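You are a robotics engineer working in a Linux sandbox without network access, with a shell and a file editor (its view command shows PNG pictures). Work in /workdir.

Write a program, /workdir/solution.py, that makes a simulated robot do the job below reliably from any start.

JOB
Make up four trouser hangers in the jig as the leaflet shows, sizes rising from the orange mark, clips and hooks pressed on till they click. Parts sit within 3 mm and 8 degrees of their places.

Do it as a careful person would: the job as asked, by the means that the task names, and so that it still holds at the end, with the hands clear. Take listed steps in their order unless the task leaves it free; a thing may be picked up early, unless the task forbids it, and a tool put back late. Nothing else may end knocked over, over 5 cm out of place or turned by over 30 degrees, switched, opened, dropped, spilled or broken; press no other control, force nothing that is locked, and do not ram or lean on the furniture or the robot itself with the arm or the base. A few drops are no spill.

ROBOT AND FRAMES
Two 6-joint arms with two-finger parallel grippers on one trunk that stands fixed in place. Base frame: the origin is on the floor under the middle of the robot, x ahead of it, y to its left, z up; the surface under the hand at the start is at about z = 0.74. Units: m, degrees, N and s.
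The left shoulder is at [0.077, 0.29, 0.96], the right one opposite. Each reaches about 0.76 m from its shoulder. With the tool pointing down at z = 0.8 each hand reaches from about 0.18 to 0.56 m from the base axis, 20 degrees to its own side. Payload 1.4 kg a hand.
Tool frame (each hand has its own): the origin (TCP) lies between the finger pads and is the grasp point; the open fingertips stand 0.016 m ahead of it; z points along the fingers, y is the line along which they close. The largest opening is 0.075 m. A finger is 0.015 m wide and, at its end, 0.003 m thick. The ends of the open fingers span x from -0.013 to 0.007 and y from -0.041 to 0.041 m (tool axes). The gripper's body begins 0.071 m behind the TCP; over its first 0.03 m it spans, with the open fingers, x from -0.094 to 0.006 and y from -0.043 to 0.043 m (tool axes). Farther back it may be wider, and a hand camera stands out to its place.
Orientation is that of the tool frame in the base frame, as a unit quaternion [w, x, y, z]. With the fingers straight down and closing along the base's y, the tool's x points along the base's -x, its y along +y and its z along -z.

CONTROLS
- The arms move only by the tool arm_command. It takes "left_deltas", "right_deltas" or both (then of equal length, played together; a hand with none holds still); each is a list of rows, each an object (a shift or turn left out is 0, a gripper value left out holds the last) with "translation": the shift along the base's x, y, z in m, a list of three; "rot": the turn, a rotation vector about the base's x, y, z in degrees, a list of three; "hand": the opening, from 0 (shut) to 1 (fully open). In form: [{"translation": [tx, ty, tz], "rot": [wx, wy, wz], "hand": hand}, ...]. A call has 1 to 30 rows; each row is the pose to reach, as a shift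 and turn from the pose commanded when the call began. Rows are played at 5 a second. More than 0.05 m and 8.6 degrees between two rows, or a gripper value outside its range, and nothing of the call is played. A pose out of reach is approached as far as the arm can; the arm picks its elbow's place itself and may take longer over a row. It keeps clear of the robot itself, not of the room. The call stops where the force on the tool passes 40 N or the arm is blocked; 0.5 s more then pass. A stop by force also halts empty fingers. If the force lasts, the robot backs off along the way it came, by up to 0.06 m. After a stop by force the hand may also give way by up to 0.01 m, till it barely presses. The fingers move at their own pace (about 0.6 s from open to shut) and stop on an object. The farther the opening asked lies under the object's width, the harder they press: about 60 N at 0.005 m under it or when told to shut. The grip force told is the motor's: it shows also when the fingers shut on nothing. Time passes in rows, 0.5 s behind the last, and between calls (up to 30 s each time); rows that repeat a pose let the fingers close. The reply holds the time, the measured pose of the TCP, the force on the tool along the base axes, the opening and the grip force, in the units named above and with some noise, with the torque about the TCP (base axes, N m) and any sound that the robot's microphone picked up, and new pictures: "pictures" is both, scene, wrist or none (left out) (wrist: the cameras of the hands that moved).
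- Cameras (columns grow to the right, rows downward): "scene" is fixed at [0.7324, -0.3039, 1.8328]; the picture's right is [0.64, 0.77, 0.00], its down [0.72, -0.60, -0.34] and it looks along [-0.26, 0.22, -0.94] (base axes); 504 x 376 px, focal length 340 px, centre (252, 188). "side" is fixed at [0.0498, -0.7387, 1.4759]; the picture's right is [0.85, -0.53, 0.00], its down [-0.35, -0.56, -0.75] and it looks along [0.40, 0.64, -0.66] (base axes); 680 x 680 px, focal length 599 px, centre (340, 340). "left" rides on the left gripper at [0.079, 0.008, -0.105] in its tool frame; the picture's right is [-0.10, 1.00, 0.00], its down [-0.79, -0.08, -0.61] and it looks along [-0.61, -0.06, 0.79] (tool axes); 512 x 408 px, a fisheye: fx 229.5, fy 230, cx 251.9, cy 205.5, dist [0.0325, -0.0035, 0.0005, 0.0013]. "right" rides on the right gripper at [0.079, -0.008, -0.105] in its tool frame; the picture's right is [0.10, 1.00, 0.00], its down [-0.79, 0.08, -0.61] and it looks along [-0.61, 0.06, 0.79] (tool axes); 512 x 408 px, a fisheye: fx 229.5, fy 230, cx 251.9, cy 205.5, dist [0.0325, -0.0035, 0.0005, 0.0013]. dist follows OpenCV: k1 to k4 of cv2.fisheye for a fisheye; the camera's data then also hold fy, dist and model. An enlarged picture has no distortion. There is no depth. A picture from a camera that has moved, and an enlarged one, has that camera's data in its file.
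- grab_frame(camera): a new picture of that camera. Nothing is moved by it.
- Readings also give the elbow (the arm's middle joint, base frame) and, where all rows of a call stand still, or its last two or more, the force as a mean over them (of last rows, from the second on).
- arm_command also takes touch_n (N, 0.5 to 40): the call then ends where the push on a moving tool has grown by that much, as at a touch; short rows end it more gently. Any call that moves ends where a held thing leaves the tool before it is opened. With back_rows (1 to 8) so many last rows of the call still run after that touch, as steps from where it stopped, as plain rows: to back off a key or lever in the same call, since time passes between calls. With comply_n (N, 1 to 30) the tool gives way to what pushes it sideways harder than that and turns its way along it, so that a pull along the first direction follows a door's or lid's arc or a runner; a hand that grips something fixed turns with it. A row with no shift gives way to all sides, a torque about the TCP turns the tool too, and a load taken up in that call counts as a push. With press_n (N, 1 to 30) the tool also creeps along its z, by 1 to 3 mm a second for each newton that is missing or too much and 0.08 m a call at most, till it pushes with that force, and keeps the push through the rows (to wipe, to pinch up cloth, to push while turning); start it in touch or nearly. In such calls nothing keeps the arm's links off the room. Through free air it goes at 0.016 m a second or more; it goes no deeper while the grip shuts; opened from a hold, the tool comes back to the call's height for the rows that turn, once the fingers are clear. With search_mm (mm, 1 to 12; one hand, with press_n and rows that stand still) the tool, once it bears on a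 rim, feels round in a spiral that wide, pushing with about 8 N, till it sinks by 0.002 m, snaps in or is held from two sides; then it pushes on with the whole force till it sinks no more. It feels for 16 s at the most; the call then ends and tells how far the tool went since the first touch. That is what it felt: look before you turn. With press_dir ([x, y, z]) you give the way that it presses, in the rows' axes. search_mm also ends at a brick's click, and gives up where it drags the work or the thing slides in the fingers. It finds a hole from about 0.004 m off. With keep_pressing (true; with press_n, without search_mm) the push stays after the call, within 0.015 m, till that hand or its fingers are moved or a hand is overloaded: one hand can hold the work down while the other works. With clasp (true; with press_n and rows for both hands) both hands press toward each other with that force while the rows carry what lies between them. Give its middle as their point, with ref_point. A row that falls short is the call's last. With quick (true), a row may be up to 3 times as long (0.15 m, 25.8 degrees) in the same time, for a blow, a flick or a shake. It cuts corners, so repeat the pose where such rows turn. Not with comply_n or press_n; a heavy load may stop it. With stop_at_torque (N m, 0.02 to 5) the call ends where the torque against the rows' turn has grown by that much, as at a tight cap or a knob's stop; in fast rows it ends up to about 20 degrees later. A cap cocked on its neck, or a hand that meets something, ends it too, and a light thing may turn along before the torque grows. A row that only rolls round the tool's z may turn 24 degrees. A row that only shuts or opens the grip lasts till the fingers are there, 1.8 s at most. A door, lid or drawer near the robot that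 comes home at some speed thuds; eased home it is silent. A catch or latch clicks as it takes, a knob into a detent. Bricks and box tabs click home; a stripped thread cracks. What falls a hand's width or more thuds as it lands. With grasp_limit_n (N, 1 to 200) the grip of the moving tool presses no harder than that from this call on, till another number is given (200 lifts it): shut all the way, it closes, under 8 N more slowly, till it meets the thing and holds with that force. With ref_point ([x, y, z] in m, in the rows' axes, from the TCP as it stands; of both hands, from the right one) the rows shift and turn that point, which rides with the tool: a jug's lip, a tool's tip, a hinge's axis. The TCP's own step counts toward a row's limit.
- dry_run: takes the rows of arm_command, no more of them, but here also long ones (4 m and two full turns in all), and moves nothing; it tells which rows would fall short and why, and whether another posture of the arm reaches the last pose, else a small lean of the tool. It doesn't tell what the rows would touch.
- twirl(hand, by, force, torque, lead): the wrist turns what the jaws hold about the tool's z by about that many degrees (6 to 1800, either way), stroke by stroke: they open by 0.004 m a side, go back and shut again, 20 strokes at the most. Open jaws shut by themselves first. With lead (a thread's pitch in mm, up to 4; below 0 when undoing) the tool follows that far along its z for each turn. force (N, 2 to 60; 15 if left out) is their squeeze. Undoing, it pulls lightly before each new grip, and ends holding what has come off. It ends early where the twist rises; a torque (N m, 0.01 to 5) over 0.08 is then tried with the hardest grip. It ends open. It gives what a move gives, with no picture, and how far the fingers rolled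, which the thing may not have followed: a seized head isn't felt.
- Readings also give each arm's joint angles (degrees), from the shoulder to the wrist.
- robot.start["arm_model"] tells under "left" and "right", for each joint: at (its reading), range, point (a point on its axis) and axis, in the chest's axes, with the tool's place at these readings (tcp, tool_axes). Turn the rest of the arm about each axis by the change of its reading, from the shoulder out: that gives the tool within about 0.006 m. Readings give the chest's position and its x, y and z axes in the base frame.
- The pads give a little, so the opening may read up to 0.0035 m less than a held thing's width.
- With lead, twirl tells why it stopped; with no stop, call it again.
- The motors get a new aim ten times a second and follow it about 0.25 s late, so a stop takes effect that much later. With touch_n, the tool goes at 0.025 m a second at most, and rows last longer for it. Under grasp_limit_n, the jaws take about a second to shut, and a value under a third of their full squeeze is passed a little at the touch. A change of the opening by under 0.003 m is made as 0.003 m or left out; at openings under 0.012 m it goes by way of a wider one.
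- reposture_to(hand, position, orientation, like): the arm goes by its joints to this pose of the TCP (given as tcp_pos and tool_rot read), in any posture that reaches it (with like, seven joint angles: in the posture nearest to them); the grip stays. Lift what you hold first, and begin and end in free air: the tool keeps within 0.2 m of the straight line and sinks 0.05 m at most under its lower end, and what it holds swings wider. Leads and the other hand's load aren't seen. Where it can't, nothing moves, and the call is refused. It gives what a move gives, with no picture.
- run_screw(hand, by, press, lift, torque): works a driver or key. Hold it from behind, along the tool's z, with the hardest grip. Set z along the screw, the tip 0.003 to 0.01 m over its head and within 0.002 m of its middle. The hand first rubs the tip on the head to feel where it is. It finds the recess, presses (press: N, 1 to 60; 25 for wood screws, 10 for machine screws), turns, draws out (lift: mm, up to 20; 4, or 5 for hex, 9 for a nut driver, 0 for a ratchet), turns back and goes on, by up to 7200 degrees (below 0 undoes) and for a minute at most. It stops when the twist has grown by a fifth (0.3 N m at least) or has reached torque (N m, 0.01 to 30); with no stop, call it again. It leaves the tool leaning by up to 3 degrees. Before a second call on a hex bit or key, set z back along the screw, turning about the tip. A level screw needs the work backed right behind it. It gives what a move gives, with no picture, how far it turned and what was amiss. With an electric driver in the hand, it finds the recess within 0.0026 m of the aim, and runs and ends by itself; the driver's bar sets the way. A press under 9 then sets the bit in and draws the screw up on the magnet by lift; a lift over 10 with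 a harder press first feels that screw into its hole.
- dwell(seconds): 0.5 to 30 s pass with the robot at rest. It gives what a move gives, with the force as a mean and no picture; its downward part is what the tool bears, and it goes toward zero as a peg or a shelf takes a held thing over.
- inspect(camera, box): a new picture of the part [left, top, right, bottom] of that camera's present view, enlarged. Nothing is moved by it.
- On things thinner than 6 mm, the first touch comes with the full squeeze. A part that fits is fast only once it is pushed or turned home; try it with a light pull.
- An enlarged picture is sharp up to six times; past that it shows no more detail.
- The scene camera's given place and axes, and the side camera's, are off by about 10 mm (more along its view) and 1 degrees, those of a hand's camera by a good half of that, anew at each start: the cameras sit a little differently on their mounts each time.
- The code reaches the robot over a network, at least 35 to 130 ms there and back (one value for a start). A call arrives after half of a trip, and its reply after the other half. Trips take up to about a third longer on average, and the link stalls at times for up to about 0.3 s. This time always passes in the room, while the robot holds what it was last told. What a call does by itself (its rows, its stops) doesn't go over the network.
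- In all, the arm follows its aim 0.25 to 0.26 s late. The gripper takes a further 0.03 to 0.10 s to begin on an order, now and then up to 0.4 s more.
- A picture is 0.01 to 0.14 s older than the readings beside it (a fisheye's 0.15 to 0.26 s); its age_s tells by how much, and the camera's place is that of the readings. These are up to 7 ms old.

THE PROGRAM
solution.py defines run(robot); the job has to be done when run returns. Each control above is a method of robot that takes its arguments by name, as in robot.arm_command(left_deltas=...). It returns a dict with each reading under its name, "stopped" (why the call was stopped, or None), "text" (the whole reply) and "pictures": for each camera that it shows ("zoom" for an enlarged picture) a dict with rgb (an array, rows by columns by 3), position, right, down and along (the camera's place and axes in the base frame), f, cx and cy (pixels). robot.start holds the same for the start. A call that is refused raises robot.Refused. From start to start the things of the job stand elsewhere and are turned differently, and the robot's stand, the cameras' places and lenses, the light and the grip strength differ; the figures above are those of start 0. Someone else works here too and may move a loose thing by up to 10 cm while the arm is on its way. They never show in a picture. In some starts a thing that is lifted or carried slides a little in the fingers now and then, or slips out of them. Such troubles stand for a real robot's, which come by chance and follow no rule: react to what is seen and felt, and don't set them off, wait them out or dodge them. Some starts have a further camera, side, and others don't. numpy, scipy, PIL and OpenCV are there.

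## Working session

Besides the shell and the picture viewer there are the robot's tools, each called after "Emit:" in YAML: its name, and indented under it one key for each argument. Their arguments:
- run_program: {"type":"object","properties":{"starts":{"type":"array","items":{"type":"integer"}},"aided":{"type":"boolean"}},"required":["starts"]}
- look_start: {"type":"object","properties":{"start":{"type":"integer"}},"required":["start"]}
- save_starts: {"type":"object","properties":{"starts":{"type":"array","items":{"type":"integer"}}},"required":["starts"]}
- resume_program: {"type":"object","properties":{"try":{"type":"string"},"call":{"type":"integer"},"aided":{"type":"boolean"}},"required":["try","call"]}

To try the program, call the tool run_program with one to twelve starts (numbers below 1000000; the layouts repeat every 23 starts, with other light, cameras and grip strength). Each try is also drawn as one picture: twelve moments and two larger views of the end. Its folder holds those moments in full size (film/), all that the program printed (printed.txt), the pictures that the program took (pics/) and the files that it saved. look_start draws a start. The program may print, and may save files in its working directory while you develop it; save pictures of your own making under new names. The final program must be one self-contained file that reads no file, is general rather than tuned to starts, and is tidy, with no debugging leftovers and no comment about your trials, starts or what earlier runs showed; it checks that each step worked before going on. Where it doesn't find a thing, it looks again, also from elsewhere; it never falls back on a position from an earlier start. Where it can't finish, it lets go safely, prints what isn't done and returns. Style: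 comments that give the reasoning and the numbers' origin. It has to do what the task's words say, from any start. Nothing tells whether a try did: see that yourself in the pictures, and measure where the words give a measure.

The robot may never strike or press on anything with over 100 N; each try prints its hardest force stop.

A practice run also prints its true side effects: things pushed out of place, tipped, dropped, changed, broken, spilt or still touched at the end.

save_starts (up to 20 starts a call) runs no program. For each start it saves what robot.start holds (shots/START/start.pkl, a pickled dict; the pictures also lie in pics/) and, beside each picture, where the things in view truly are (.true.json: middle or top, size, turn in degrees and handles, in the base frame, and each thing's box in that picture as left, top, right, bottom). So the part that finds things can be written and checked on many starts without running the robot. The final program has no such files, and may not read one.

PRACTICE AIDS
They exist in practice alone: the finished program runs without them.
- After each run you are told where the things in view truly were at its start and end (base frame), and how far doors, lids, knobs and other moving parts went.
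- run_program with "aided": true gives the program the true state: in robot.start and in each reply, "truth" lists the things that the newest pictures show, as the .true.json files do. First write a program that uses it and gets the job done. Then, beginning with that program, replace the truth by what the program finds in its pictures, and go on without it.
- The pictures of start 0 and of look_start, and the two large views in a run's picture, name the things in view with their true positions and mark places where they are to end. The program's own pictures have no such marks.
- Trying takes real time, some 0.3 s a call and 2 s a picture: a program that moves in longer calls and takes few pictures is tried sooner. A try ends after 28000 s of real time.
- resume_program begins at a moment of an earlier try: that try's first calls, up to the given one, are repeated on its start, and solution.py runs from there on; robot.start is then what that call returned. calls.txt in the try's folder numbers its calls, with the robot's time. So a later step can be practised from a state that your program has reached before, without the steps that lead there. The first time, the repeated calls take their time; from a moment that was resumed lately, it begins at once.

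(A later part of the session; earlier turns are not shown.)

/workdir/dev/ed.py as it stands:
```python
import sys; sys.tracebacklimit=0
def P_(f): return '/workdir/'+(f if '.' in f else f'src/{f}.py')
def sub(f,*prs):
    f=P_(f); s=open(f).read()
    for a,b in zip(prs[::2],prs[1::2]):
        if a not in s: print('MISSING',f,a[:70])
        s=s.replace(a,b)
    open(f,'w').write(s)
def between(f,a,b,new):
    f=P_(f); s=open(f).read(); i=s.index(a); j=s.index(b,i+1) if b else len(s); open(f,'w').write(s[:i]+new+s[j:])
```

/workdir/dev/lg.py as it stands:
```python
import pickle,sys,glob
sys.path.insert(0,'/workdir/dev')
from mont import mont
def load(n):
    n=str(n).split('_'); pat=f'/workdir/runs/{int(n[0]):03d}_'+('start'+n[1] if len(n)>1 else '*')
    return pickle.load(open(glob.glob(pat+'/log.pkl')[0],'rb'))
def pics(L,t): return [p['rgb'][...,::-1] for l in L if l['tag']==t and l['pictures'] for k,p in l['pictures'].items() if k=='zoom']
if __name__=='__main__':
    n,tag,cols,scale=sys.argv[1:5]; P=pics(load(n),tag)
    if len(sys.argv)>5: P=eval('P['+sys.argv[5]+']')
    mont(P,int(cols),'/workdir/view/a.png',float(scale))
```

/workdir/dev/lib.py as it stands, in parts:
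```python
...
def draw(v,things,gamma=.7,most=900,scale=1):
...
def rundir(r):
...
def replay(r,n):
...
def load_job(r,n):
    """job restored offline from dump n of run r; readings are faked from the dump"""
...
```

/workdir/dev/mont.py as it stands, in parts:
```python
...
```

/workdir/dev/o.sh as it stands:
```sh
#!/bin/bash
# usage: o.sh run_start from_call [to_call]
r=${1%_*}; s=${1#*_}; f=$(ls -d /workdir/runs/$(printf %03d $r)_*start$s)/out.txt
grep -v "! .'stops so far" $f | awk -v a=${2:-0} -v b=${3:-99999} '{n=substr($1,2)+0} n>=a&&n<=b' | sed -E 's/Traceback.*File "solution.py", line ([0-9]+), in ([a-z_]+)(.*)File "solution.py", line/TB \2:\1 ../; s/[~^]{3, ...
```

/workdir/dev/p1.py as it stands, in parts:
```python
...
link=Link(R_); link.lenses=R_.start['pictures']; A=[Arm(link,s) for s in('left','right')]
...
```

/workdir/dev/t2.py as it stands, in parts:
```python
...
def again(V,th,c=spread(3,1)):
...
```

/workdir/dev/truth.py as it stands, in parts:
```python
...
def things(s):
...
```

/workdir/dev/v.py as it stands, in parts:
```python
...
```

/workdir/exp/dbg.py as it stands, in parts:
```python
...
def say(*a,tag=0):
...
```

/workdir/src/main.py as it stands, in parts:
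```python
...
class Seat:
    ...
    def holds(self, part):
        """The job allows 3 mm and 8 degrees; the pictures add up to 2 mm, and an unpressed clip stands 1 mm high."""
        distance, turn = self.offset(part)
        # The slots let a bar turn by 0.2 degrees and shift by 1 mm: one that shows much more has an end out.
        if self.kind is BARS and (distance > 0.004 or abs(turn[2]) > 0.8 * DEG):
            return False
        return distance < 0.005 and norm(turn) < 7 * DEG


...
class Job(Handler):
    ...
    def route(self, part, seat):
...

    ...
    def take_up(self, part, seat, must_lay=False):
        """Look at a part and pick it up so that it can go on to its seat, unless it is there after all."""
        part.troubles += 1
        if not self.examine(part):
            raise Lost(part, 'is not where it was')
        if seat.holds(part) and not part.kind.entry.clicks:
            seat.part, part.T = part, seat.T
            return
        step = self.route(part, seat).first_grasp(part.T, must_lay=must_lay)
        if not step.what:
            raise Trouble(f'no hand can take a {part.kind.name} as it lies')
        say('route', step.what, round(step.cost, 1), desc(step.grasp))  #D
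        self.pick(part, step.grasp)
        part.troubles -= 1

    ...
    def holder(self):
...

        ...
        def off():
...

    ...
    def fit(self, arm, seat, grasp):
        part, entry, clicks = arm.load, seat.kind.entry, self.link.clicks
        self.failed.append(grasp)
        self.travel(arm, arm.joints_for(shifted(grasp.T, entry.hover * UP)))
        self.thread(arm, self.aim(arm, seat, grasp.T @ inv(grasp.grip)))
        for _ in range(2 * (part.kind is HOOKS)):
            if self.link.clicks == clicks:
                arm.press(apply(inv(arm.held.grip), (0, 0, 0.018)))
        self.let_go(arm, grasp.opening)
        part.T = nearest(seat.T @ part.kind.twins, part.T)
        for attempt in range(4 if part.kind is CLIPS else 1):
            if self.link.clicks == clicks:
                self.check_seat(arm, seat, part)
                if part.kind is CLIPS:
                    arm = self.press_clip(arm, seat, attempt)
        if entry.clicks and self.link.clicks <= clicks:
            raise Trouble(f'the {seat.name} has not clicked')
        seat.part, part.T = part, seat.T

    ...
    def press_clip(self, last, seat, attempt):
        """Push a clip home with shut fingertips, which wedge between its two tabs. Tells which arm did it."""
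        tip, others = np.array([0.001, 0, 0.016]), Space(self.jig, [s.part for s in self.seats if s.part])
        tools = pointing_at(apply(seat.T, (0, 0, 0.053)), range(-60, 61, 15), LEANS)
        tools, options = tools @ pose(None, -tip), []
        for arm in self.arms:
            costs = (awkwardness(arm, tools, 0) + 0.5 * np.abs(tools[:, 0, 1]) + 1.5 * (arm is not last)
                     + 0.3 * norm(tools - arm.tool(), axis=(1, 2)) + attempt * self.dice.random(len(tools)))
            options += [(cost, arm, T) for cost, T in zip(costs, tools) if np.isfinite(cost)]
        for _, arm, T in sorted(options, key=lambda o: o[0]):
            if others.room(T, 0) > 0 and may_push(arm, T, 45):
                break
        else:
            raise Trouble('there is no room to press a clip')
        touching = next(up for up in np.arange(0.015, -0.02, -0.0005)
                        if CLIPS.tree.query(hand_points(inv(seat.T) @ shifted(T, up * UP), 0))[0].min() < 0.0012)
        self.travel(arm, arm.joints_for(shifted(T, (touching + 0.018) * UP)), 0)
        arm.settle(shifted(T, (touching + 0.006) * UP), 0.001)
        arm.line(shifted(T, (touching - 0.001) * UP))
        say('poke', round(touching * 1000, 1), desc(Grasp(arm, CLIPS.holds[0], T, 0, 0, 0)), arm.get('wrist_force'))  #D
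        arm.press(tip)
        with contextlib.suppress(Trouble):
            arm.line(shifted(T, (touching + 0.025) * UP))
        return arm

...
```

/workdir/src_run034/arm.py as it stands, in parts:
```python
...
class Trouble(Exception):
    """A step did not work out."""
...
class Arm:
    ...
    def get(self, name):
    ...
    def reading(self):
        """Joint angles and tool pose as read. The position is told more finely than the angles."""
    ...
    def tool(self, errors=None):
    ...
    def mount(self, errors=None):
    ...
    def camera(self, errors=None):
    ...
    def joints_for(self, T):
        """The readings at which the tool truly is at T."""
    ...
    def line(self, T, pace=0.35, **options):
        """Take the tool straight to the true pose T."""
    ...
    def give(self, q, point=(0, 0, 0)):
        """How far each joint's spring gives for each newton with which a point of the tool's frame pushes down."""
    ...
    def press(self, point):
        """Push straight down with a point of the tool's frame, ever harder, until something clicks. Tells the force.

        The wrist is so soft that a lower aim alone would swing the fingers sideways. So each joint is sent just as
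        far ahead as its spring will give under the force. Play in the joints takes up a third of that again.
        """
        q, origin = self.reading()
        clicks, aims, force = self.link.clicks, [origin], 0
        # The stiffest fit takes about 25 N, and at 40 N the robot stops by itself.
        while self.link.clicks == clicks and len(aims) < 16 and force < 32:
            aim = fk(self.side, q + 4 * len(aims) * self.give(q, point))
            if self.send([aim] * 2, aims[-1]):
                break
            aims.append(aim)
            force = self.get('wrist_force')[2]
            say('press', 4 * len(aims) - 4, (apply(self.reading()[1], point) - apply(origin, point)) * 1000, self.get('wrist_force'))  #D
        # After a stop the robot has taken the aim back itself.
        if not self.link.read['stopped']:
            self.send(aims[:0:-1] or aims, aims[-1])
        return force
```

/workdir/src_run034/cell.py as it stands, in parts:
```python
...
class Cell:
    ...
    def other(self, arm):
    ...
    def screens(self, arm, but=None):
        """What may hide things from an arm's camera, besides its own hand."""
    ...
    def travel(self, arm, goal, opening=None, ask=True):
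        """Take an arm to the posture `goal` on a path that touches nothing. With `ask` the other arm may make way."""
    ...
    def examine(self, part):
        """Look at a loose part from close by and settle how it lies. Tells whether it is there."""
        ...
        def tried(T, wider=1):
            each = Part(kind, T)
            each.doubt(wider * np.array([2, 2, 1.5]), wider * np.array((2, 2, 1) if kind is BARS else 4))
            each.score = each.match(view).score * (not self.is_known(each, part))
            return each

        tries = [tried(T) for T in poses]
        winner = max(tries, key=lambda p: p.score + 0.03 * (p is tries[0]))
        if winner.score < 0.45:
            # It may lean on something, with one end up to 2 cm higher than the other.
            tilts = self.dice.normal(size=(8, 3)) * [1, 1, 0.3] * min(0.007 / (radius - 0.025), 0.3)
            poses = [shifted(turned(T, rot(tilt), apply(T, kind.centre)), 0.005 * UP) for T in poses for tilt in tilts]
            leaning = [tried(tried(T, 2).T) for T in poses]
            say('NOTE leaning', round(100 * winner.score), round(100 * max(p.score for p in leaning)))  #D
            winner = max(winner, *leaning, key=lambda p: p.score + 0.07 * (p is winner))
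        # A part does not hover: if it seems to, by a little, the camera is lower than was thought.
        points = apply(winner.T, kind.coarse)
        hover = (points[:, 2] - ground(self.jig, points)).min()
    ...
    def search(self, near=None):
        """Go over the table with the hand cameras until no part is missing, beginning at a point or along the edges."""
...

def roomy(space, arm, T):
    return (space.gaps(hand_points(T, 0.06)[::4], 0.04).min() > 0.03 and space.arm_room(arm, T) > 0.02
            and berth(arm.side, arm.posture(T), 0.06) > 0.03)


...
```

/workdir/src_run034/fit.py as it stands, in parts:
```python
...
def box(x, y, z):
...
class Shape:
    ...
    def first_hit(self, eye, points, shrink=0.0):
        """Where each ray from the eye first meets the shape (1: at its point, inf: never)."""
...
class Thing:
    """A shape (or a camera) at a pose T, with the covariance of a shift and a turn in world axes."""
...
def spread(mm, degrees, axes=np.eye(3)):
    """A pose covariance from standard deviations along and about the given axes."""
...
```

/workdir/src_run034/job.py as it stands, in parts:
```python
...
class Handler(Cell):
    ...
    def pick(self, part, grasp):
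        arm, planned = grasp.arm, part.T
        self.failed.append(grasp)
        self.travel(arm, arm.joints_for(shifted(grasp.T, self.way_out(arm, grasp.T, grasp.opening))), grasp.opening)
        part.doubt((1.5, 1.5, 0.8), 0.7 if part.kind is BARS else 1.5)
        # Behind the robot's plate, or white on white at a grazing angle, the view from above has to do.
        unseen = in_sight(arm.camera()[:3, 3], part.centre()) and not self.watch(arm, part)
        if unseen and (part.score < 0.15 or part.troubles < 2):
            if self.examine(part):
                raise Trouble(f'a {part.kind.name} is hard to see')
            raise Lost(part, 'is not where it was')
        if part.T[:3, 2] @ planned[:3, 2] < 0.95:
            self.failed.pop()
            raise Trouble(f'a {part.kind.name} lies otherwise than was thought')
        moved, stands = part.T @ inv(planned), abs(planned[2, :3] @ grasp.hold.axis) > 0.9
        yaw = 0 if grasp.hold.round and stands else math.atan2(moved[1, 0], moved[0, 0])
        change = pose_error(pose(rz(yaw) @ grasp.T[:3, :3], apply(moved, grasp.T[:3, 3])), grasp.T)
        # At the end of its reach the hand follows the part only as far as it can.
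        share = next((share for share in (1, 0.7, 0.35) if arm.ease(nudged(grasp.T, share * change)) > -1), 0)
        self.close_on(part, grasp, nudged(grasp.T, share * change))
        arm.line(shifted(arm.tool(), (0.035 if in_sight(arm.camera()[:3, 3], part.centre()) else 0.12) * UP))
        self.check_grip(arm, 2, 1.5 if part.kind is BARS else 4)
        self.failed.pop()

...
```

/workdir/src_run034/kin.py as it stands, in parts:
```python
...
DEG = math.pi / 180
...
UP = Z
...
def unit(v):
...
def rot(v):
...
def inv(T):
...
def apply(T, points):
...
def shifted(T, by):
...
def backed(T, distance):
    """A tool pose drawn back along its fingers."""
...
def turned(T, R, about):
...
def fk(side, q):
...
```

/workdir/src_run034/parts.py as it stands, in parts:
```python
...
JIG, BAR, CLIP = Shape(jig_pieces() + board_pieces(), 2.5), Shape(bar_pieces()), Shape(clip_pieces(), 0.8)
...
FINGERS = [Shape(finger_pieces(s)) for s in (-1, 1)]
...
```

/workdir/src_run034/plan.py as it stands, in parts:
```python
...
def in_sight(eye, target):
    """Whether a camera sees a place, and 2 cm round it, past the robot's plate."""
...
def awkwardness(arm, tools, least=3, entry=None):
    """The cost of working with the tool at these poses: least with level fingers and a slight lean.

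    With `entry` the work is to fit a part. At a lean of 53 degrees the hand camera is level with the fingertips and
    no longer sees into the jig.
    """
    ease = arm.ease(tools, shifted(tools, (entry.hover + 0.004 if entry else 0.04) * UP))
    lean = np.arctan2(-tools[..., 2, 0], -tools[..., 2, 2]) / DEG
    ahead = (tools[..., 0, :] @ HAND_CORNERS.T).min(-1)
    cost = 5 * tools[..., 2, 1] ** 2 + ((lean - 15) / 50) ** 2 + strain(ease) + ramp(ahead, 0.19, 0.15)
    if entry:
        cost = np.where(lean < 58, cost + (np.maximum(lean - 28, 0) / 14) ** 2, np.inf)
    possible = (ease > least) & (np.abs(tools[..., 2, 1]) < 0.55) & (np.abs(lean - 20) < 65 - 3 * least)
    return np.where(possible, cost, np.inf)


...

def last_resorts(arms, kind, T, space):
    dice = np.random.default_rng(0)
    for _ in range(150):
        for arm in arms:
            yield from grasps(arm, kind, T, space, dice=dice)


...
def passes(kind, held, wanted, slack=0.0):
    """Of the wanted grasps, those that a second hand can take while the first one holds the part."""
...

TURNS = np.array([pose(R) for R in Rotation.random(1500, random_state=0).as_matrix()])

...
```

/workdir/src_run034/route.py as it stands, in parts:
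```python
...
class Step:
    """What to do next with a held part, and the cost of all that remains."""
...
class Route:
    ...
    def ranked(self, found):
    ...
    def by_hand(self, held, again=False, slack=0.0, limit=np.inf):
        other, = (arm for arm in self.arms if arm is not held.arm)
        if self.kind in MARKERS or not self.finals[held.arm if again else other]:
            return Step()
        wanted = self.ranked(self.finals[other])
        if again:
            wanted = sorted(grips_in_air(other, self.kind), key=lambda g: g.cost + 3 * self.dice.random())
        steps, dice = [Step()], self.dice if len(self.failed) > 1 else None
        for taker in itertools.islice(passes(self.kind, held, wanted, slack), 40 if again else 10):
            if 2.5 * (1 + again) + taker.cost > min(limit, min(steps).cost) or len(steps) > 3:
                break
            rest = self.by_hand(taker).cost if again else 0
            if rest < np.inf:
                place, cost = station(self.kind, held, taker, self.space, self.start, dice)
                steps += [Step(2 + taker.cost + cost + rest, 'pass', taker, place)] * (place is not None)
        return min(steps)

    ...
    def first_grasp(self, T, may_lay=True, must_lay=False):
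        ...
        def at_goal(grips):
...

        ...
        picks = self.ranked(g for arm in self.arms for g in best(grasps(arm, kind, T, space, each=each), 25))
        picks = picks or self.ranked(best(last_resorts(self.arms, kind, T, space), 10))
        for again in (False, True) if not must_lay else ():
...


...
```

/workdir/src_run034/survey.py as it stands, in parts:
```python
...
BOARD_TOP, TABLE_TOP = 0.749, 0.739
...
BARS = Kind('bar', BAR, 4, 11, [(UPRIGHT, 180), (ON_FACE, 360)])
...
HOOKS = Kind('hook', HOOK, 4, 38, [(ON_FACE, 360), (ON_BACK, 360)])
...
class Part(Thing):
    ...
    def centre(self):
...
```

View /workdir/view/a.png

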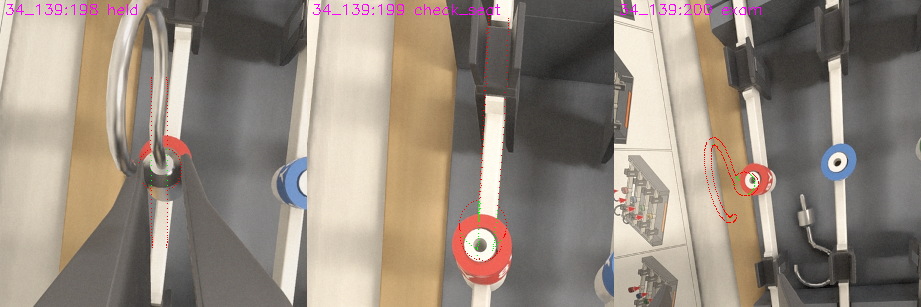

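```bash
cd /workdir; cat > dev/sl.py <<'E'
import re,glob,collections,numpy as np
n=0;H=collections.defaultdict(list)
for f in sorted(glob.glob('runs/0[0-9][0-9]_start*/out.txt')):
    if int(f[5:8])<18: continue
    L=open(f).read().split('\n');seat='';n+=1;cur=None
    for i,l in enumerate(L):
        if '===' in l: seat=l.split('=== ')[1]
        if 'TROUBLE' in l and ('left the tool' in l or 'left the fingers' in l):
            nxt=next((re.search(r'at \[(.*?)\]',k)[1] for k in L[i:i+25] if ' examine ' in k),'?')
            print(f[5:8],f[14:17].strip('/o'),seat,'|',l.split()[-1].replace('<advance<fill_seats','').replace('follow<','')[:34],'->',nxt)
        m=re.search(r'step fit \S+ (\w) hold\[0 0 (\d+).* y(-?\d+) l(-?\d+)',l)
        if m and seat.startswith('hook'): cur=[0,0]; H[15*round(int(m[4])/15)].append(cur)
        if cur and seat.startswith('hook'):
            if ' hop ' in l: cur[0]+=1
            if 'snap' in l: cur[1]=1
print(n,'runs')
for k in sorted(H): a=np.array(H[k]); print(k,len(a),'ok',a[:,1].mean().round(2),'first',((a[:,0]==1)&(a[:,1]==1)).mean().round(2),'hops',a[:,0].mean().round(1))
E
python3 dev/sl.py; python3 dev/v.py 4 0.5 34_139:172,174,259,261,263,265,208,274
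```

```text
029 102 right clip 3 | travel<hand_over<advance<fill -> 54.8 -237.7 9.2
029 103 right clip 2 | travel<hand_over<advance<fill -> -299.9 117.7 0.8
029 106 hook 3 | travel<travel<fit<advance<fill -> -119.7 -147.9 5.1
029 106 hook 3 | travel<travel<hand_over<advance<fi -> 109.6 361.5 5.1
029 106 hook 2 | travel<hand_over<advance<fill -> 55.7 340.3 6.5
029 107 left clip 2 | travel<hand_over<advance<fill -> 5.5 -361.7 8.9
029 107 hook 4 | travel<hand_over<advance<fill -> -135.6 185.1 5.4
029 107 hook 3 | travel<hand_over<advance<fill -> -48.5 216.9 5.4
031 113 hook 2 | travel<hand_over -> 34.5 241.2 5.8
031 116 hook 4 | line<pick<take_up -> -164.6 -125 4.8
031 117 hook 4 | travel<travel<lay_down -> -45.7 174.7 4.9
031 120 hook 2 | travel<hand_over -> -42.4 161.1 5.1
031 123 bar 3 | travel<fit -> -141.3 267.7 10.1
031 123 blue marker | line<pick<take_up -> 21.4 -221.8 8.4
031 123 hook 2 | line<pick<take_up -> 128.6 205.9 4.4
031 123 hook 1 | line<pick<take_up -> 156.3 368.1 -0.8
033 116 hook 3 | line<pick<take_up -> -134.5 154.9 4.9
034 139 left clip 3 | travel<hand_over -> -73.5 -320.8 11.6
034 144 yellow marker | line<pick<take_up -> -173.7 -308.7 8.4
034 144 hook 2 | line<pick<take_up -> 158.3 181.5 -1.8
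034 144 hook 2 | travel<travel<fit -> 13.3 -176.3 5
034 147 bring out clip 20 | line<pick<take_up<bring_out -> -60.5 113.7 13.1
034 148 bar 2 | travel<fit -> -46.3 34.5 15.5
034 149 hook 3 | travel<hand_over -> 131 262.7 6.6
034 150 right clip 1 | travel<travel<fit -> -4.9 125.1 16.2
034 152 right clip 2 | travel<fit -> 18 -184.9 10.2
034 152 hook 4 | travel<travel<fit -> 32.2 195.3 5
65 runs
-45 4 ok 0.0 first 0.0 hops 4.8
-30 77 ok 0.79 first 0.58 hops 1.9
-15 26 ok 0.81 first 0.46 hops 2.0
0 1 ok 1.0 first 0.0 hops 2.0
15 7 ok 1.0 first 0.86 hops 1.7
30 12 ok 0.75 first 0.17 hops 6.2
45 12 ok 0.5 first 0.08 hops 5.2
60 21 ok 0.71 first 0.29 hops 3.0
```

View /workdir/view/a.png

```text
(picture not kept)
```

```bash
cd /workdir; cat > /tmp/e1.py <<'E'
exec(open('/workdir/dev/ed.py').read())
sub('plan','''def last_resorts(arms, kind, T, space):
    dice = np.random.default_rng(0)
    for _ in range(150):
        for arm in arms:
''','''def last_resorts(arms, kind, T, space, dice):
    """Grasps that half a minute's search at random finds where none of the usual ones fits."""
    until = time.process_time() + 30
    while time.process_time() < until:
        for arm in arms:
''','''TURNS = np.array(''','''def screened(kind, giver, taker):
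    """The share of a part that the giver's fingers hide from the taker's camera."""
    eye = apply(inv(giver.grip) @ backed(taker.grip, 0.035), taker.arm.mount()[:3, 3])
    points, half = apply(inv(giver.grip), kind.coarse), giver.hold.width / 2 * Y
    hits = [finger.first_hit(eye - s * half, points - s * half) for s, finger in zip((-1, 1), FINGERS)]
    return (np.minimum(*hits) < 1).mean()


TURNS = np.array(''','''        cost = np.where(lean < 58, cost + (np.maximum(lean - 28, 0) / 14) ** 2, np.inf)''',
'''        cost = np.where(lean < 58, cost + (np.maximum(np.abs(lean) - 28, 0) / 14) ** 2, np.inf)''')
sub('route','last_resorts(self.arms, kind, T, space), 10)','last_resorts(self.arms, kind, T, space, self.dice), 10)',
'''                steps += [Step(2 + taker.cost + cost + rest, 'pass', taker, place)] * (place is not None)''',
'''                cost += 2 + taker.cost + 10 * max(screened(self.kind, held, taker) - 0.3, 0) + rest
                steps += [Step(cost, 'pass', taker, place)] * (place is not None)''')
sub('arm','''until something clicks. Tells the force.

''','''until something clicks.

''','''takes up a third of that again.
''','''takes up a third of that again.
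        Tells whether the point stayed put: play and give come to 7 mm a step at most, so more means that it slid off.
''','''        clicks, aims, force = self.link.clicks, [origin], 0
''','''        clicks, aims, force, step = self.link.clicks, [origin], 0, 0
''','''and force < 32:
            aim = fk(self.side, q + 4 * len(aims) * self.give(q, point))
''','''and force < 32 and step < 0.01:
            aim, before = fk(self.side, q + 4 * len(aims) * self.give(q, point)), apply(self.reading()[1], point)
''','''            force = self.get('wrist_force')[2]
''','''            force, step = self.get('wrist_force')[2], norm(apply(self.reading()[1], point) - before)
''','''        return force
''','''        return step < 0.01
''')
sub('main','''            if self.link.clicks == clicks:
                arm.press(apply(inv(arm.held.grip), (0, 0, 0.018)))
''','''            stayed = self.link.clicks != clicks or arm.press(apply(inv(arm.held.grip), (0, 0, 0.018)))
            if not stayed and self.link.clicks == clicks:
                # Let go now, it would fall between the bars, where no hand gets at it.
                arm.line(shifted(grasp.T, entry.hover * UP))
                raise Trouble('a hook has tipped under the push')
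''','''        if self.kind is BARS and (distance > 0.004 or abs(turn[2]) > 0.8 * DEG):''',
'''        if self.kind is BARS and (distance > 0.0035 or abs(turn[2]) > 0.8 * DEG or abs(turn[0]) > 1.3 * DEG):''',
'''shift by 1 mm: one that shows much more has an end out.''','''shift by 1 mm; an end that is out tilts it by 2.6 degrees.''',
'''            raise Trouble(f'no hand can take a {part.kind.name} as it lies')''',
'''            raise (DeadEnd if part.troubles > 7 else Trouble)(f'no hand can take a {part.kind.name} as it lies')''',
'''which wedge between its two tabs. Tells which arm did it."""''','''which wedge between its two tabs. Tells which arm did it.

        The arm that was there `last` goes first; after that the two take turns.
        """''',
'''            costs = (awkwardness(arm, tools, 0) + 0.5 * np.abs(tools[:, 0, 1]) + 1.5 * (arm is not last)
''','''            out_of_turn = 3 * (arm is last) if attempt else 1.5 * (arm is not last)
            costs = (awkwardness(arm, tools, 0) + 0.5 * np.abs(tools[:, 0, 1]) + out_of_turn
''')
sub('job','''        arm.line(shifted(arm.tool(), (0.035 if in_sight(arm.camera()[:3, 3], part.centre()) else 0.12) * UP))
''','''        hidden = not in_sight(arm.camera()[:3, 3], part.centre())
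        arm.line(shifted(arm.tool(), (0.022 if hidden else 0.035) * UP))
        if hidden:
            # Out from under the plate; forward, as a fall from higher up could bounce over the table's edge.
            self.travel(arm, arm.joints_for(shifted(arm.tool(), 0.06 * X + 0.05 * UP)))
''')
sub('cell','''        if winner.score < 0.45:
''','''        if kind is BARS and winner.score < 0.75:
            raised = [tried(tried(other, 2).T) for T in poses for other in propped(T, view.T[:3, 3])]
            say('NOTE propped', round(100 * winner.score), round(100 * max(p.score for p in raised)))  #D
            winner = max(winner, *raised, key=lambda p: p.score + 0.03 * (p is winner))
        if winner.score < 0.45:
''','''def roomy(''','''def propped(T, eye):
    """Poses of a bar that look much like T from `eye`, with one end or both as high up as the jig's walls (48 mm)."""
    ends = apply(T, [(0, -0.12, 0.009), (0, 0.12, 0.009)])
    for (a, b), rises in itertools.product((ends, ends[::-1]), box((0, 0.048), (0, 0.024, 0.048), (0,))[1:]):
        c, d = (end + rise * (eye - end) / (eye - end)[2] for end, rise in zip((a, b), rises))
        yield shifted(turned(T, rot(np.cross(unit(b - a), unit(d - c))), a), c - a)


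def roomy(''')
E
python3 /tmp/e1.py; grep -n "def box" -A3 src/*.py; grep -n "def first_hit" -A16 src/fit.py; ls runs/034_start148/d*.pkl | head -30 | tr '\n' ' '; cat dev/p3.py
```

```text
src/fit.py:3:def box(x, y, z):
src/fit.py-4-    return [(a, b, c) for a in x for b in y for c in z]
src/fit.py-5-
src/fit.py-6-
51:    def first_hit(self, eye, points, shrink=0.0):
52-        """Where each ray from the eye first meets the shape (1: at its point, inf: never)."""
53-        rays = points - eye
54-        rays = np.where(np.abs(rays) < 1e-9, 1e-9, rays)
55-        a = (self.lows - eye)[None] / rays[:, None]
56-        b = (self.highs - eye)[None] / rays[:, None]
57-        ray, piece = np.nonzero(np.minimum(a, b).max(2) <= np.maximum(a, b).min(2))
58-        room = (-(self.planes[..., :3] @ eye + self.planes[..., 3]) - shrink)[piece]
59-        rate = np.einsum('nfk,nk->nf', self.planes[piece, :, :3], rays[ray])
60-        rate = np.where(np.abs(rate) < 1e-12, 1e-12, rate)
61-        enter = np.where(rate < 0, room / rate, -np.inf).max(1)
62-        leave = np.where(rate > 0, room / rate, np.inf).min(1)
63-        hit = (enter < leave) & (enter > 0)
64-        first = np.full(len(points), np.inf)
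65-        np.minimum.at(first, ray[hit], enter[hit])
66-        return first
67-
runs/034_start148/d0075.pkl runs/034_start148/d0085.pkl runs/034_start148/d0097.pkl runs/034_start148/d0107.pkl runs/034_start148/d0123.pkl runs/034_start148/d0132.pkl runs/034_start148/d0141.pkl runs/034_start148/d0150.pkl runs/034_start148/d0159.pkl runs/034_start148/d0171.pkl runs/034_start148/d0180.pkl runs/034_start148/d0191.pkl runs/034_start148/d0201.pkl runs/034_start148/d0210.pkl runs/034_start148/d0219.pkl runs/034_start148/d0229.pkl runs/034_start148/d0240.pkl runs/034_start148/d0248.pkl runs/034_start148/d0252.pkl runs/034_start148/d0256.pkl runs/034_start148/d0260.pkl runs/034_start148/d0264.pkl runs/034_start148/d0268.pkl runs/034_start148/d0272.pkl runs/034_start148/d0276.pkl runs/034_start148/d0288.pkl runs/034_start148/d0293.pkl runs/034_start148/d0297.pkl runs/034_start148/d0301.pkl runs/034_start148/d0305.pkl __name__='x'; exec(open('/workdir/dev/p1.py').read())
dice=np.random.default_rng(0)
for s in eval(sys.argv[1]):
    J,P=layout(s); o=''; t0=time.time(); job=Job(R_); job.jig,job.parts,job.seats=J,P,seats_of(J)
    for p in P:
        own=[x for x in job.seats if x.kind is p.kind]
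        cost=job.pick_cost(p,Space(J,[Part(x.kind,x.T) for x in job.seats[:job.seats.index(own[-1])]],p))
        if cost>4 and(cost==20 or job.pick_cost(p,Space(J,[],p))<cost-1.5):
            r=job.route(p,own[0]); st=r.first_grasp(p.T,must_lay=True); o+=' out:'+p.kind.name[:2]+'%.0f'%st.cost+'W'*(st.what is not None and st.grasp.hold.cost>9)
            if st.what: p.T=come_to_rest(p.kind,r.by_table(st.grasp).place,J)
    for n,seat in enumerate(job.seats):
        o+=' |'*(n%4==0); C=[p for p in job.loose() if p.kind is seat.kind]
        if not C: o+=' none'; continue
        p=min(C,key=lambda p:job.pick_cost(p,job.space(p))); o+=' '
        for k in range(3):
            r=job.route(p,seat); st=r.first_grasp(p.T)
            if not st.what: o+='FAIL'; break
            o+=st.grasp.arm.side[0].upper()+{'fit':'','pass':'p','lay':'~'}[st.what]+'%.0f'%st.cost+'W'*(st.what is not None and st.grasp.hold.cost>9)
            if st.what!='lay': break
            p.T=come_to_rest(p.kind,r.by_table(st.grasp).place,J)
        p.T=seat.T; seat.part=p
    print(s,o,'t',round(time.time()-t0),flush=True)
```

```bash
cd /workdir/dev; cat > g1.py <<'E'
import lib; from lib import *
lib.say=lambda *a,**k:print(' ',*[np.round(x,1) if isinstance(x,np.ndarray) else x for x in a]); lib.shot=lambda *a,**k:0
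ims=[]
for r,d,ns in (('34_148',141,[34,35]),('34_148',171,[44,46,48,50]),('34_138',0,[62,63]),('34_139',974,[202])):
    d=d or max(int(f[-8:-4]) for f in glob.glob(rundir(r)+'/d*.pkl') if int(f[-8:-4])<243)
    for n in ns:
        job,seat=load_job(r,d); v=replay(r,n)
        if v.name!='exam' or v.things[0].kind is not BARS: print(n,v.name); continue
        p=min((p for p in job.parts if p.kind is BARS),key=lambda p:norm(p.centre()-v.things[0].centre())); p.T=v.things[0].T
        v.screens=v.screens[:3]; v.cov=spread(1,.25); job.look_down=lambda *a:(v,job.arms[0]); job.screens=lambda a,b:[Thing(JIG,job.jig)]+[q for q in job.parts if q is not b]
        t=time.time(); print(r,n,job.examine(p),round(time.time()-t,1)); ims.append(draw(v,[p]))
cv2.imwrite('/workdir/view/a.png',np.vstack([np.hstack([cv2.resize(i,(330,330),interpolation=cv2.INTER_AREA) for i in (ims+ims[:3])[k:k+3]]) for k in range(0,len(ims),3)]))
for d in (790,1342,996,1404):
    job,seat=load_job('34_139',d); arm=job.holder(); R=job.route(arm.load,seat); other=job.other(arm)
    print(d,[(round(t.cost,1),round(screened(HOOKS,arm.held,t),2)) for t in itertools.islice(passes(HOOKS,arm.held,R.ranked(R.finals[other]),.002),8)])
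E
python3 g1.py
```

```text
  NOTE propped 59 81
  examine bar [59. 54.] [-3.8 -1.7 27.6] at [-50.2  32.8  43.1] [ 0.  -0.2  1. ] -0.4
34_148 34 True 2.3
  NOTE propped 58 79
  examine bar [58. 55.] [-3.1 -2.1 27. ] at [-50.3  32.6  43.6] [ 0.  -0.2  1. ] -0.2
34_148 35 True 2.3
  NOTE propped 61 80
  examine bar [61. 62.] [-0.2  1.3 27.9] at [-50.5  32.6  43.3] [ 0.  -0.2  1. ] 0.2
34_148 44 True 2.2
  NOTE propped 73 84
  examine bar [73. 69.] [ 1.2  4.7 26.6] at [-48.5  31.8  43. ] [ 0.  -0.2  1. ] -0.1
34_148 46 True 2.1
  NOTE propped 57 69
  examine bar [57. 56.] [-4.5 -3.8 25.9] at [-45.1  18.9  40.2] [-0.9  0.3  0.1] -7.4
34_148 48 True 2.3
  NOTE propped 47 48
  examine bar [47. 32.] [0.1 0.3 0.2] at [-37.7  24.4  25.9] [-1.   0.   0.2] 10.8
34_148 50 True 2.3
  NOTE propped 46 49
  examine bar [46.] [-2.9 -3.1 11.3] at [83.7 -6.3 62. ] [ 0. -0.  1.] 41.6
34_138 62 True 1.3
  NOTE propped 45 47
  NOTE leaning 45 51
  examine bar [45.] [-0.1 -0.   0.2] at [87.  -3.8 51. ] [ 0. -0.  1.] 34.6
34_138 63 True 2.1
  NOTE propped 75 61
  examine bar [75.] [ 0.  -0.  -0.1] at [89.6 -0.5 50.6] [0. 0. 1.] 35.7
34_139 202 True 1.4
790 [(np.float64(1.5), np.float64(0.22)), (np.float64(1.6), np.float64(0.14))]
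1342 [(np.float64(0.5), np.float64(0.51)), (np.float64(0.5), np.float64(0.43))]
996 [(np.float64(4.6), np.float64(0.0))]
1404 [(np.float64(4.4), np.float64(0.01)), (np.float64(4.8), np.float64(0.0))]
```

View /workdir/view/a.png

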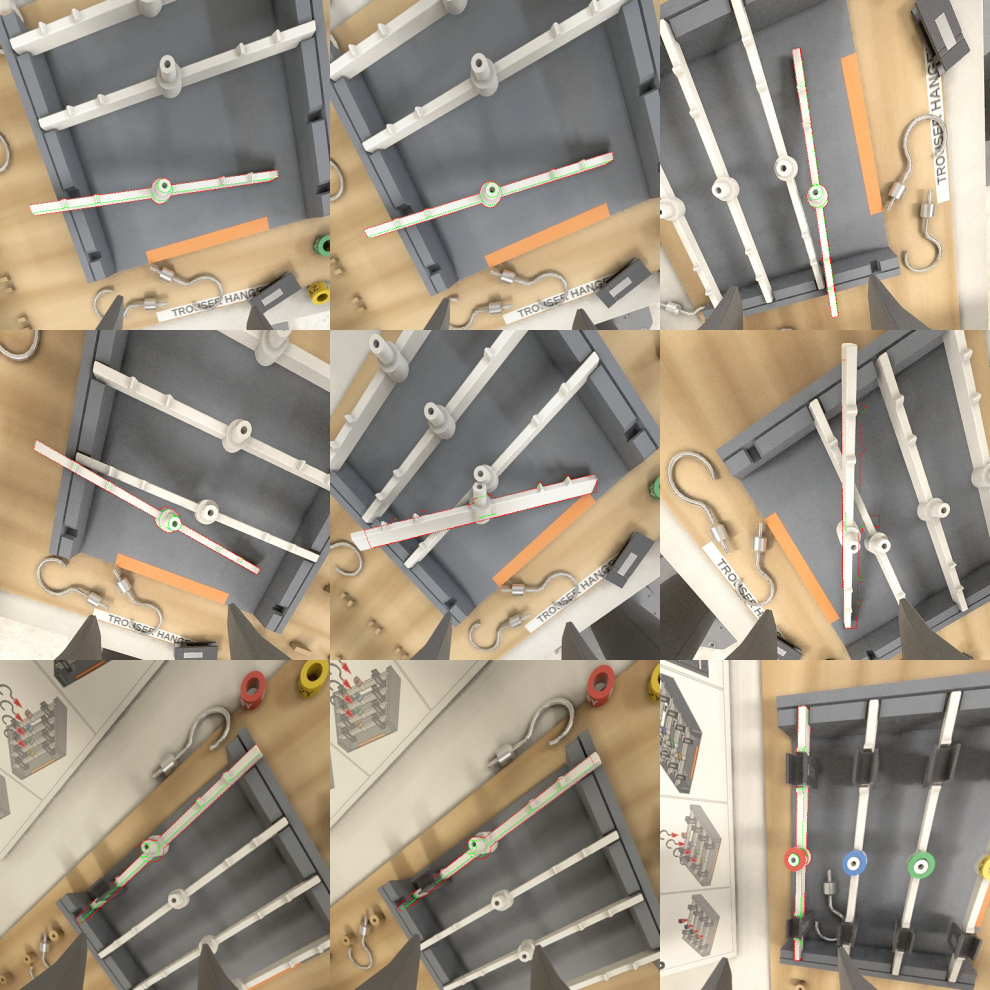

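```bash
cd /workdir; cat > /tmp/e2.py <<'E'
exec(open('/workdir/dev/ed.py').read())
s=open('/workdir/src/cell.py').read(); a=s.index('def propped'); b=s.index('def roomy(')
s=s[:a]+'''def propped(T, eye):
    """Poses of a bar that look much like T from `eye`: any side up, each end on the jig's floor or up to its rim."""
    ends, heights = apply(T, [(0, -0.12, 0.009), (0, 0.12, 0.009)]), BOARD_TOP + np.array([0.013, 0.037, 0.061])
    for (a, b), *zs, roll in itertools.product((ends, ends[::-1]), heights[::2], heights, range(0, 360, 90)):
        c, d = (end + (z - end[2]) * (eye - end) / (eye - end)[2] for end, z in zip((a, b), zs))
        turn = rot(np.cross(unit(b - a), unit(d - c))) @ rot(unit(b - a) * roll * DEG)
        yield shifted(turned(T, turn, a), c - a)


'''+s[b:]
open('/workdir/src/cell.py','w').write(s)
sub('cell','[tried(tried(other, 2).T) for T in poses for other in propped(T, view.T[:3, 3])]','[tried(tried(T, 2).T) for T in propped(winner.T, view.T[:3, 3])]')
sub('route','10 * max(screened(self.kind, held, taker) - 0.3, 0)','8 * max(screened(self.kind, held, taker) - 0.1, 0)')
E
python3 /tmp/e2.py; cd dev; sed -i '/^for d in (790/,$d' g1.py; python3 g1.py | grep -v True; cd ..; V=1 python3 dev/hk3.py 34 | cut -c1-150 | head -60
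```

```text
  NOTE propped 59 81
  examine bar [59. 54.] [-3.8 -1.8 27.8] at [-50.2  32.8  43.2] [ 0.  -0.2  1. ] -0.2
  NOTE propped 58 79
  examine bar [58. 55.] [-3.1 -2.1 27. ] at [-50.3  32.6  43.5] [ 0.  -0.2  1. ] -0.2
  NOTE propped 61 84
  examine bar [61. 62.] [-0.2  1.3 25.7] at [-50.5  32.6  41.1] [-0.  -0.3 -1. ] -0.9
  NOTE propped 73 84
  examine bar [73. 69.] [ 1.2  4.7 26.8] at [-48.5  31.8  43.1] [ 0.  -0.2  1. ] -0.1
  NOTE propped 57 70
  examine bar [57. 56.] [-4.3 -3.6 24.5] at [-44.9  19.   38.8] [-0.9  0.3  0.1] -8.0
  NOTE propped 47 66
  examine bar [47. 32.] [-11.1  -2.8  17.3] at [-48.9  21.4  43.1] [0.  0.3 1. ] -6.7
  NOTE propped 46 56
  examine bar [46.] [  8.4  -4.  -32.2] at [94.9 -7.3 18.5] [-0.  -0.1  1. ] -8.0
  NOTE propped 45 73
  examine bar [45.] [  2.4  -6.6 -10.8] at [ 89.5 -10.4  40. ] [ 0.  -0.2  1. ] 0.7
  NOTE propped 75 74
  examine bar [75.] [ 0.  -0.  -0.1] at [89.6 -0.5 50.6] [0. 0. 1.] 35.7
lean -90 -20 2x 7 1 3 1 2 1 1 1 1 1 1 1 1 2 1 5
   found at (across, toward cam side): -1.4/-0.7 -0.6/0.5 0.2/0.8 0.7/-0.0 -0.7/0.6 0.4/0.3 -0.4/-0.3 -0.2/-0.4 0.1/0.0 0.6/-0.8 -0.3/0.3 -0.1/-0.0 0.
   rim depth: 1.0 -1.4 0.0 -0.3 -0.2 -0.4
lean -20 0 2 9
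   found at (across, toward cam side): -1.6/1.2 1.2/-1.0
   rim depth: -5.4 -1.2
lean 0 20 
   found at (across, toward cam side): 
   rim depth: 
lean 20 38 16x 2
   found at (across, toward cam side): -0.3/0.6
   rim depth: -1.8 -1.2
lean 38 90 3 3 3
   found at (across, toward cam side): -0.2/-0.7 -0.0/-2.1 1.9/-0.0
   rim depth: -1.1 -4.0 -0.8
34_139:190 4 L 98 -38 tg 1.2 -1.3 0.1 OK -0.2/-1.4(0.3) 1.7/-0.2(-0.9) -0.9/0.7(-1.7) 1.3/0.9(-1.7) 0.7/1.8(-1.7) 0.3/-0.1(-2.5) -1.4/-0.7(-7.2)
34_139:210 4 L -77 55 tg -0.5 0.1 -0.6 OK -0.6/0.0(-1.4) 2.1/-0.7(-0.9) 0.2/0.7(-4.7)
34_139:230 3 L -74 29 tg -0.8 0.7 0.4 x 0.9/-0.6(-1.8) -1.2/0.9(-1.6) 0.6/1.3(-0.9) -1.5/-1.2(-2.5) -1.1/0.7(-2.2) -1.3/-2.7(-2.2) -0.1/-2.1(-1.9) 0.6
34_139:276 2 R 88 55 tg 0.4 1.2 0.8 OK -0.7/0.9(-4.2) 0.6/-0.1(-3.8) -0.0/-2.1(-5.0)
34_142:190 1 R -77 -24 tg 0.5 0.1 -0 OK 0.6/1.1(0.9) 0.4/-1.6(-0.8) -0.2/-0.8(-6.6)
34_151:157 4 L -75 54 tg 1.7 0.5 -0.5 OK 0.0/-0.1(-0.5) 0.1/2.5(-1.2) -1.9/0.0(-5.7)
34_154:210 2 R -76 -20 tg -0.4 -0.5 0.2 OK -0.1/-0.8(-1.3) -0.5/-0.1(-0.4) 0.7/1.8(-1.6) 1.2/-0.0(-1.0) -0.7/0.6(-1.4) 0.5/-1.6(-1.4) -0.8/-1.3(-1.1) 
34_158:201 1 L 73 -26 tg -0.1 -0 0.2 OK 0.4/-0.4(0.0) -1.4/-0.5(0.8) -1.3/1.4(-1.1) 0.6/2.1(-1.2) -1.4/-2.1(-6.9)
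```

```bash
cd /workdir; cat > /tmp/e3.py <<'E'
exec(open('/workdir/dev/ed.py').read())
sub('cell','''        yield shifted(turned(T, turn, a), c - a)
''','''        # It does not stay on its neck.
        if turn[2] @ T[:3, 2] > -0.5:
            yield shifted(turned(T, turn, a), c - a)
''','any side up, each end on the jig\'s floor or up to its rim','upright or not, each end on the jig\'s floor or higher')
E
python3 /tmp/e3.py; W=150 dev/o.sh 34_150 518 860 | grep -v " press \|closed" | awk '/ hop /{n++; if(n%3!=1)next} {print}' | head -110
```

```text
c518 p100 TROUBLE the right clip 3 has not clicked fit
c523 p100 examine clip [28 48] [0.5 -1.6 -4.9] at [30 -76.9 43.4] [-0 -0 -1] 12.3
c523 p101 route pass 4.4 R hold[0 0 24] w17 y88 l29 t0
c525 p101 pre clip [34 39] [-1.6 -1.7 1] [0.1 2.5 1.6]
c531 p102 held clip [36 52] [-0.7 3.3 -5.2] [10.6 1 3.5]
c531 p103 step pass 4.9 L hold[0 0 45] w22
c535 p103 offer clip [22 44] [-1 -9.5 -1.4] [7.6 -7.1 -6.6]
c542 p104 held clip [36 36] [-1.6 1.4 0.5] [0.5 -0.3 0.3]
c543 p105 NOTE swung 35 32 [2.9 -3.1 -1.1 1.7 -0.8 8.5]
c543 p106 step fit 0.2 L hold[0 0 45] w22 y0 l29 t0
c545 p106 jig left 0.76 [1.4 -0.3 0 0.2 -0.1 0.2] 2
c546 p107 held clip [30 30] [-0.6 0 -0.4] [-0 1.9 -0.2]
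c547 p108 NOTE swung 52 50 [3.9 -0.3 -6.9 -0.1 -5.9 -0.3]
c548 p109 target bar [79 80] [-0.2 -0.6 -0.1] [0 -0.6 -0.1]
c548 p110 TROUBLE a clip has turned in the fingers aim<fit
c549 p110 held clip [50 33] [-0.7 0.1 0.5] [-0.2 -0.7 1]
c550 p111 step fit 2.3 L hold[0 0 45] w22 y0 l24 t0
c552 p111 jig left 0.79 [1.3 -1.6 0 0.1 0.2 0] 3
c553 p112 held clip [51 32] [-0.7 0.1 -0.3] [0.2 2.5 0.8]
c554 p113 target bar [78 78] [0.4 -0.6 0] [0 -0.5 -0.1]
c559 p114 hop [0 0 0] [0.6 -0.1 -0.2] -6.0 [0.5 -0.4 0.3]
c560 p114 ! ["stopped in (left hand): the force on the tool changed by as much as was asked
c560 p114 down [-0.5 0.2 20.8 0 -0.4 -0.1] [-0.1 1.2 1.6]
c569 p114 ! ["stopped in (left hand): the force on the tool changed by as much as was asked
c569 p114 down [-1 1.1 20.7 -0 -0.7 0.2] [0.1 0.6 1.2]
c576 p114 ! ["stopped in (left hand): the force on the tool changed by as much as was asked
c576 p114 down [2.5 0.1 32.2 0.1 0.1 -0.3] [-1.5 1.0 -0.2]
c584 p114 hop [-4.4 0 0] [-4.2 -0.4 0] -6.4 [0.8 0.0 0.5]
c585 p114 ! ["stopped in (left hand): the force on the tool changed by as much as was asked
c585 p114 down [-1.6 0.2 20.7 -0.2 -0.8 0.2] [-0.9 0.1 1.3]
c591 p114 ! ["stopped in (left hand): the force on the tool changed by as much as was asked
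c591 p114 down [3.7 1.1 32 0.3 -0 -0.4] [-1.6 1.9 -0.6]
c601 p114 ! ["stopped in (left hand): the force on the tool changed by as much as was asked
c601 p114 down [-4.2 1.2 31.3 0 -0.8 -0.2] [-1.7 1.5 0.7]
c602 p114 TROUBLE a clip does not go in thread<fit
c603 p114 held clip [45 32] [1.9 -0.1 1.1] [-0.2 -7.6 -0.2]
c604 p115 step fit 4.8 L hold[0 0 45] w22 y0 l19 t0
c606 p115 jig left 0.77 [-2.1 1.7 -1.8 0.3 0.6 -0.2] 13
c607 p116 held clip [45 37] [0.8 0.1 -0.2] [0.1 -2.4 0.1]
c608 p117 target bar [4 76] [-2.9 2.4 -1.6] [0.1 -0.1 -0.3]
c612 p118 ! ['stopped in (left hand): the force on the tool passed its limit at 50 N
c614 p118 hop [0 0 0] [0.3 0.4 0.2] -1.7 [1.4 -0.5 4.0]
c632 p118 ! ['stopped in (left hand): the force on the tool passed its limit at 40 N
c632 p118 TROUBLE the left arm was stopped (stopped in row 5 (left hand): the force on the tool passed its limit at 40 N (the readings are from after 
c633 p118 held clip [42 29] [-0.3 -0.1 0.5] [-0.1 -0.2 -0.4]
c634 p119 step fit 7.2 L hold[0 0 45] w22 y0 l18 t-2
c636 p119 jig left 0.8 [-0.7 0.3 -0.9 0.3 0.2 -0] 2
c637 p120 held clip [44 44] [-1.1 -0.1 0] [-0.2 2.6 -0.6]
c638 p121 target bar [80 80] [0.9 -0.6 0.2] [0 -0.5 0]
c643 p122 hop [0 0 0] [0.8 0 0.1] -10.0 [-1.7 1.8 -1.1]
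c644 p122 down [0.4 0.6 19.2 0 -0.5 0] [-2.5 1.4 10.7]
c651 p122 down [-0.2 0.3 19.5 -0.1 -0.5 0.2] [-0.7 1.1 9.7]
c662 p122 down [1.3 1.5 19.3 -0.1 -0.2 -0] [-1.2 -0.8 11.6]
c672 p122 hop [-0.9 0 -0] [-2.9 1.2 -0.2] -8.1 [1.5 -1.3 -0.8]
c673 p122 ! ["stopped in (left hand): the force on the tool changed by as much as was asked
c673 p122 down [-0.4 1.1 20.9 0.1 -0.3 0.1] [-1.5 0.7 0.4]
c681 p122 ! ["stopped in (left hand): the force on the tool changed by as much as was asked
c681 p122 down [0.7 -1.6 21.2 -0.5 -0.6 -0] [-1.3 0.2 3.4]
c692 p122 down [2.1 1.1 19.1 -0 -0.2 -0.2] [-0.7 -0.3 11.9]
c693 p122 TROUBLE a clip does not go in thread<fit
c694 p122 held clip [39 26] [-1.6 -0 -0.1] [-0.3 4.9 -1.3]
c695 p123 NOTE afresh
c697 p123 ! ["stopped in (left hand): the force on the tool changed by as much as was asked
c699 p123 TROUBLE a clip had to be let go anyhow put_aside
c707 p123 candidate clip 0.34
c709 p123 NOTE leaning 7 37
c709 p123 examine clip [7 7 7 6] [-3 8 1.7] at [-72.6 120.9 14.2] [-1 0.2 -0] 3.6
c709 p124 candidate clip 0.34
c711 p124 NOTE leaning 5 15
c711 p124 examine clip [5 3] [1.7 -1.3 6.5] at [-58.6 72.3 19.5] [-0.9 0.3 -0.2] -1.7
c711 p125 candidate clip 0.33
c713 p125 NOTE leaning 8 39
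c713 p125 examine clip [8 9 10 10] [3 11.3 6.1] at [67.8 124.2 18.6] [-0.9 0 0.5] -6.3
c717 p126 candidate clip 0.37
c719 p126 NOTE leaning 34 43
c719 p126 examine clip [34 34 30 30] [4.4 4.4 13.9] at [-100.8 102.4 27] [-0.9 -0.2 -0.3] 5.2
c723 p127 candidate clip 0.44
c725 p127 NOTE leaning 8 31
c725 p127 examine clip [8 3 8 3] [5.9 4.2 4.1] at [62.9 117.7 17.2] [-0.8 0.6 0.1] -1.6
c725 p128 candidate clip 0.44
c727 p128 NOTE leaning 27 40
c727 p128 examine clip [27 23 30 20] [-1.4 -2.7 3.6] at [103.6 24.7 16.9] [-1 0.2 0.2] -1.5
c727 p129 candidate clip 0.41
c729 p129 NOTE leaning 33 35
c729 p129 examine clip [22 25 22 33] [0.4 5.4 -3.1] at [105.8 100.2 9.8] [-1 0.1 0] -3.1
c733 p130 candidate clip 0.35
c735 p130 NOTE leaning 36 41
c735 p130 examine clip [36 31 35 31] [6.4 1.9 0.4] at [-108.6 -96.9 12.1] [-1 -0.1 -0] -0.9
c735 p131 candidate clip 0.34
c737 p131 NOTE leaning 7 42
c737 p131 examine clip [7 5 7 5] [-0.1 -6 7.9] at [3.2 -122.7 20.4] [-0.9 -0.1 0.4] -2.3
c741 p132 candidate clip 0.41
c743 p132 NOTE leaning 35 47
c743 p132 examine clip [19 30 2 18 35 2] [3.8 0.4 14.3] at [-103.8 -94.4 27.9] [-1 -0.2 -0.2] 6.9
c743 p133 NOTE afresh
c746 p133 examine bar [74] [-0.5 -0.6 0.3] at [29.5 -0.6 51.3] [0 -0 1] 36.6
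c746 p134 bar ok 0.8 [-0.2 -0.3 0.2]
c748 p134 examine clip [59 62 38 39] [-4.5 -2.9 0.1] at [-119.3 -365.7 9.2] [-1 0 0] 1.9
c748 p135 route pass 6.8 L hold[0 0 10] w22 y-86 l45 t0
c751 p135 pre clip [65 65] [2.5 -0.7 -0.2] [-1.2 0.9 -0.3]
c758 p136 held clip [60 60] [-0.1 -0.2 -0.7] [-1.1 0.7 0]
c758 p137 step pass 4.9 R hold[0 0 45] w22
c761 p137 offer clip [67 67] [-3 3.5 2.4] [-0.1 0.1 -0.2]
c768 p138 held clip [60 60] [0.2 -1.7 1.2] [-0.6 -0.2 0]
c768 p139 step fit 0.2 R hold[0 0 45] w22 y0 l24 t0
c771 p139 jig right 0.72 [1.8 -0.6 0.3 0 -0.1 0.2] 3
c772 p140 held clip [47 42] [-0.1 0 -0] [-0.1 0.1 -0]
c773 p141 target bar [77 79] [-0.4 -0.4 -0.4] [-0.1 -0.9 0.2]
c777 p142 hop [0 0 0] [-0.2 -0.3 0.1] -6.5 [-0.7 -0.3 0.5]
c778 p142 down [0.3 0.3 10.7 0 0 0.2] [0.2 0.4 3.9]
```

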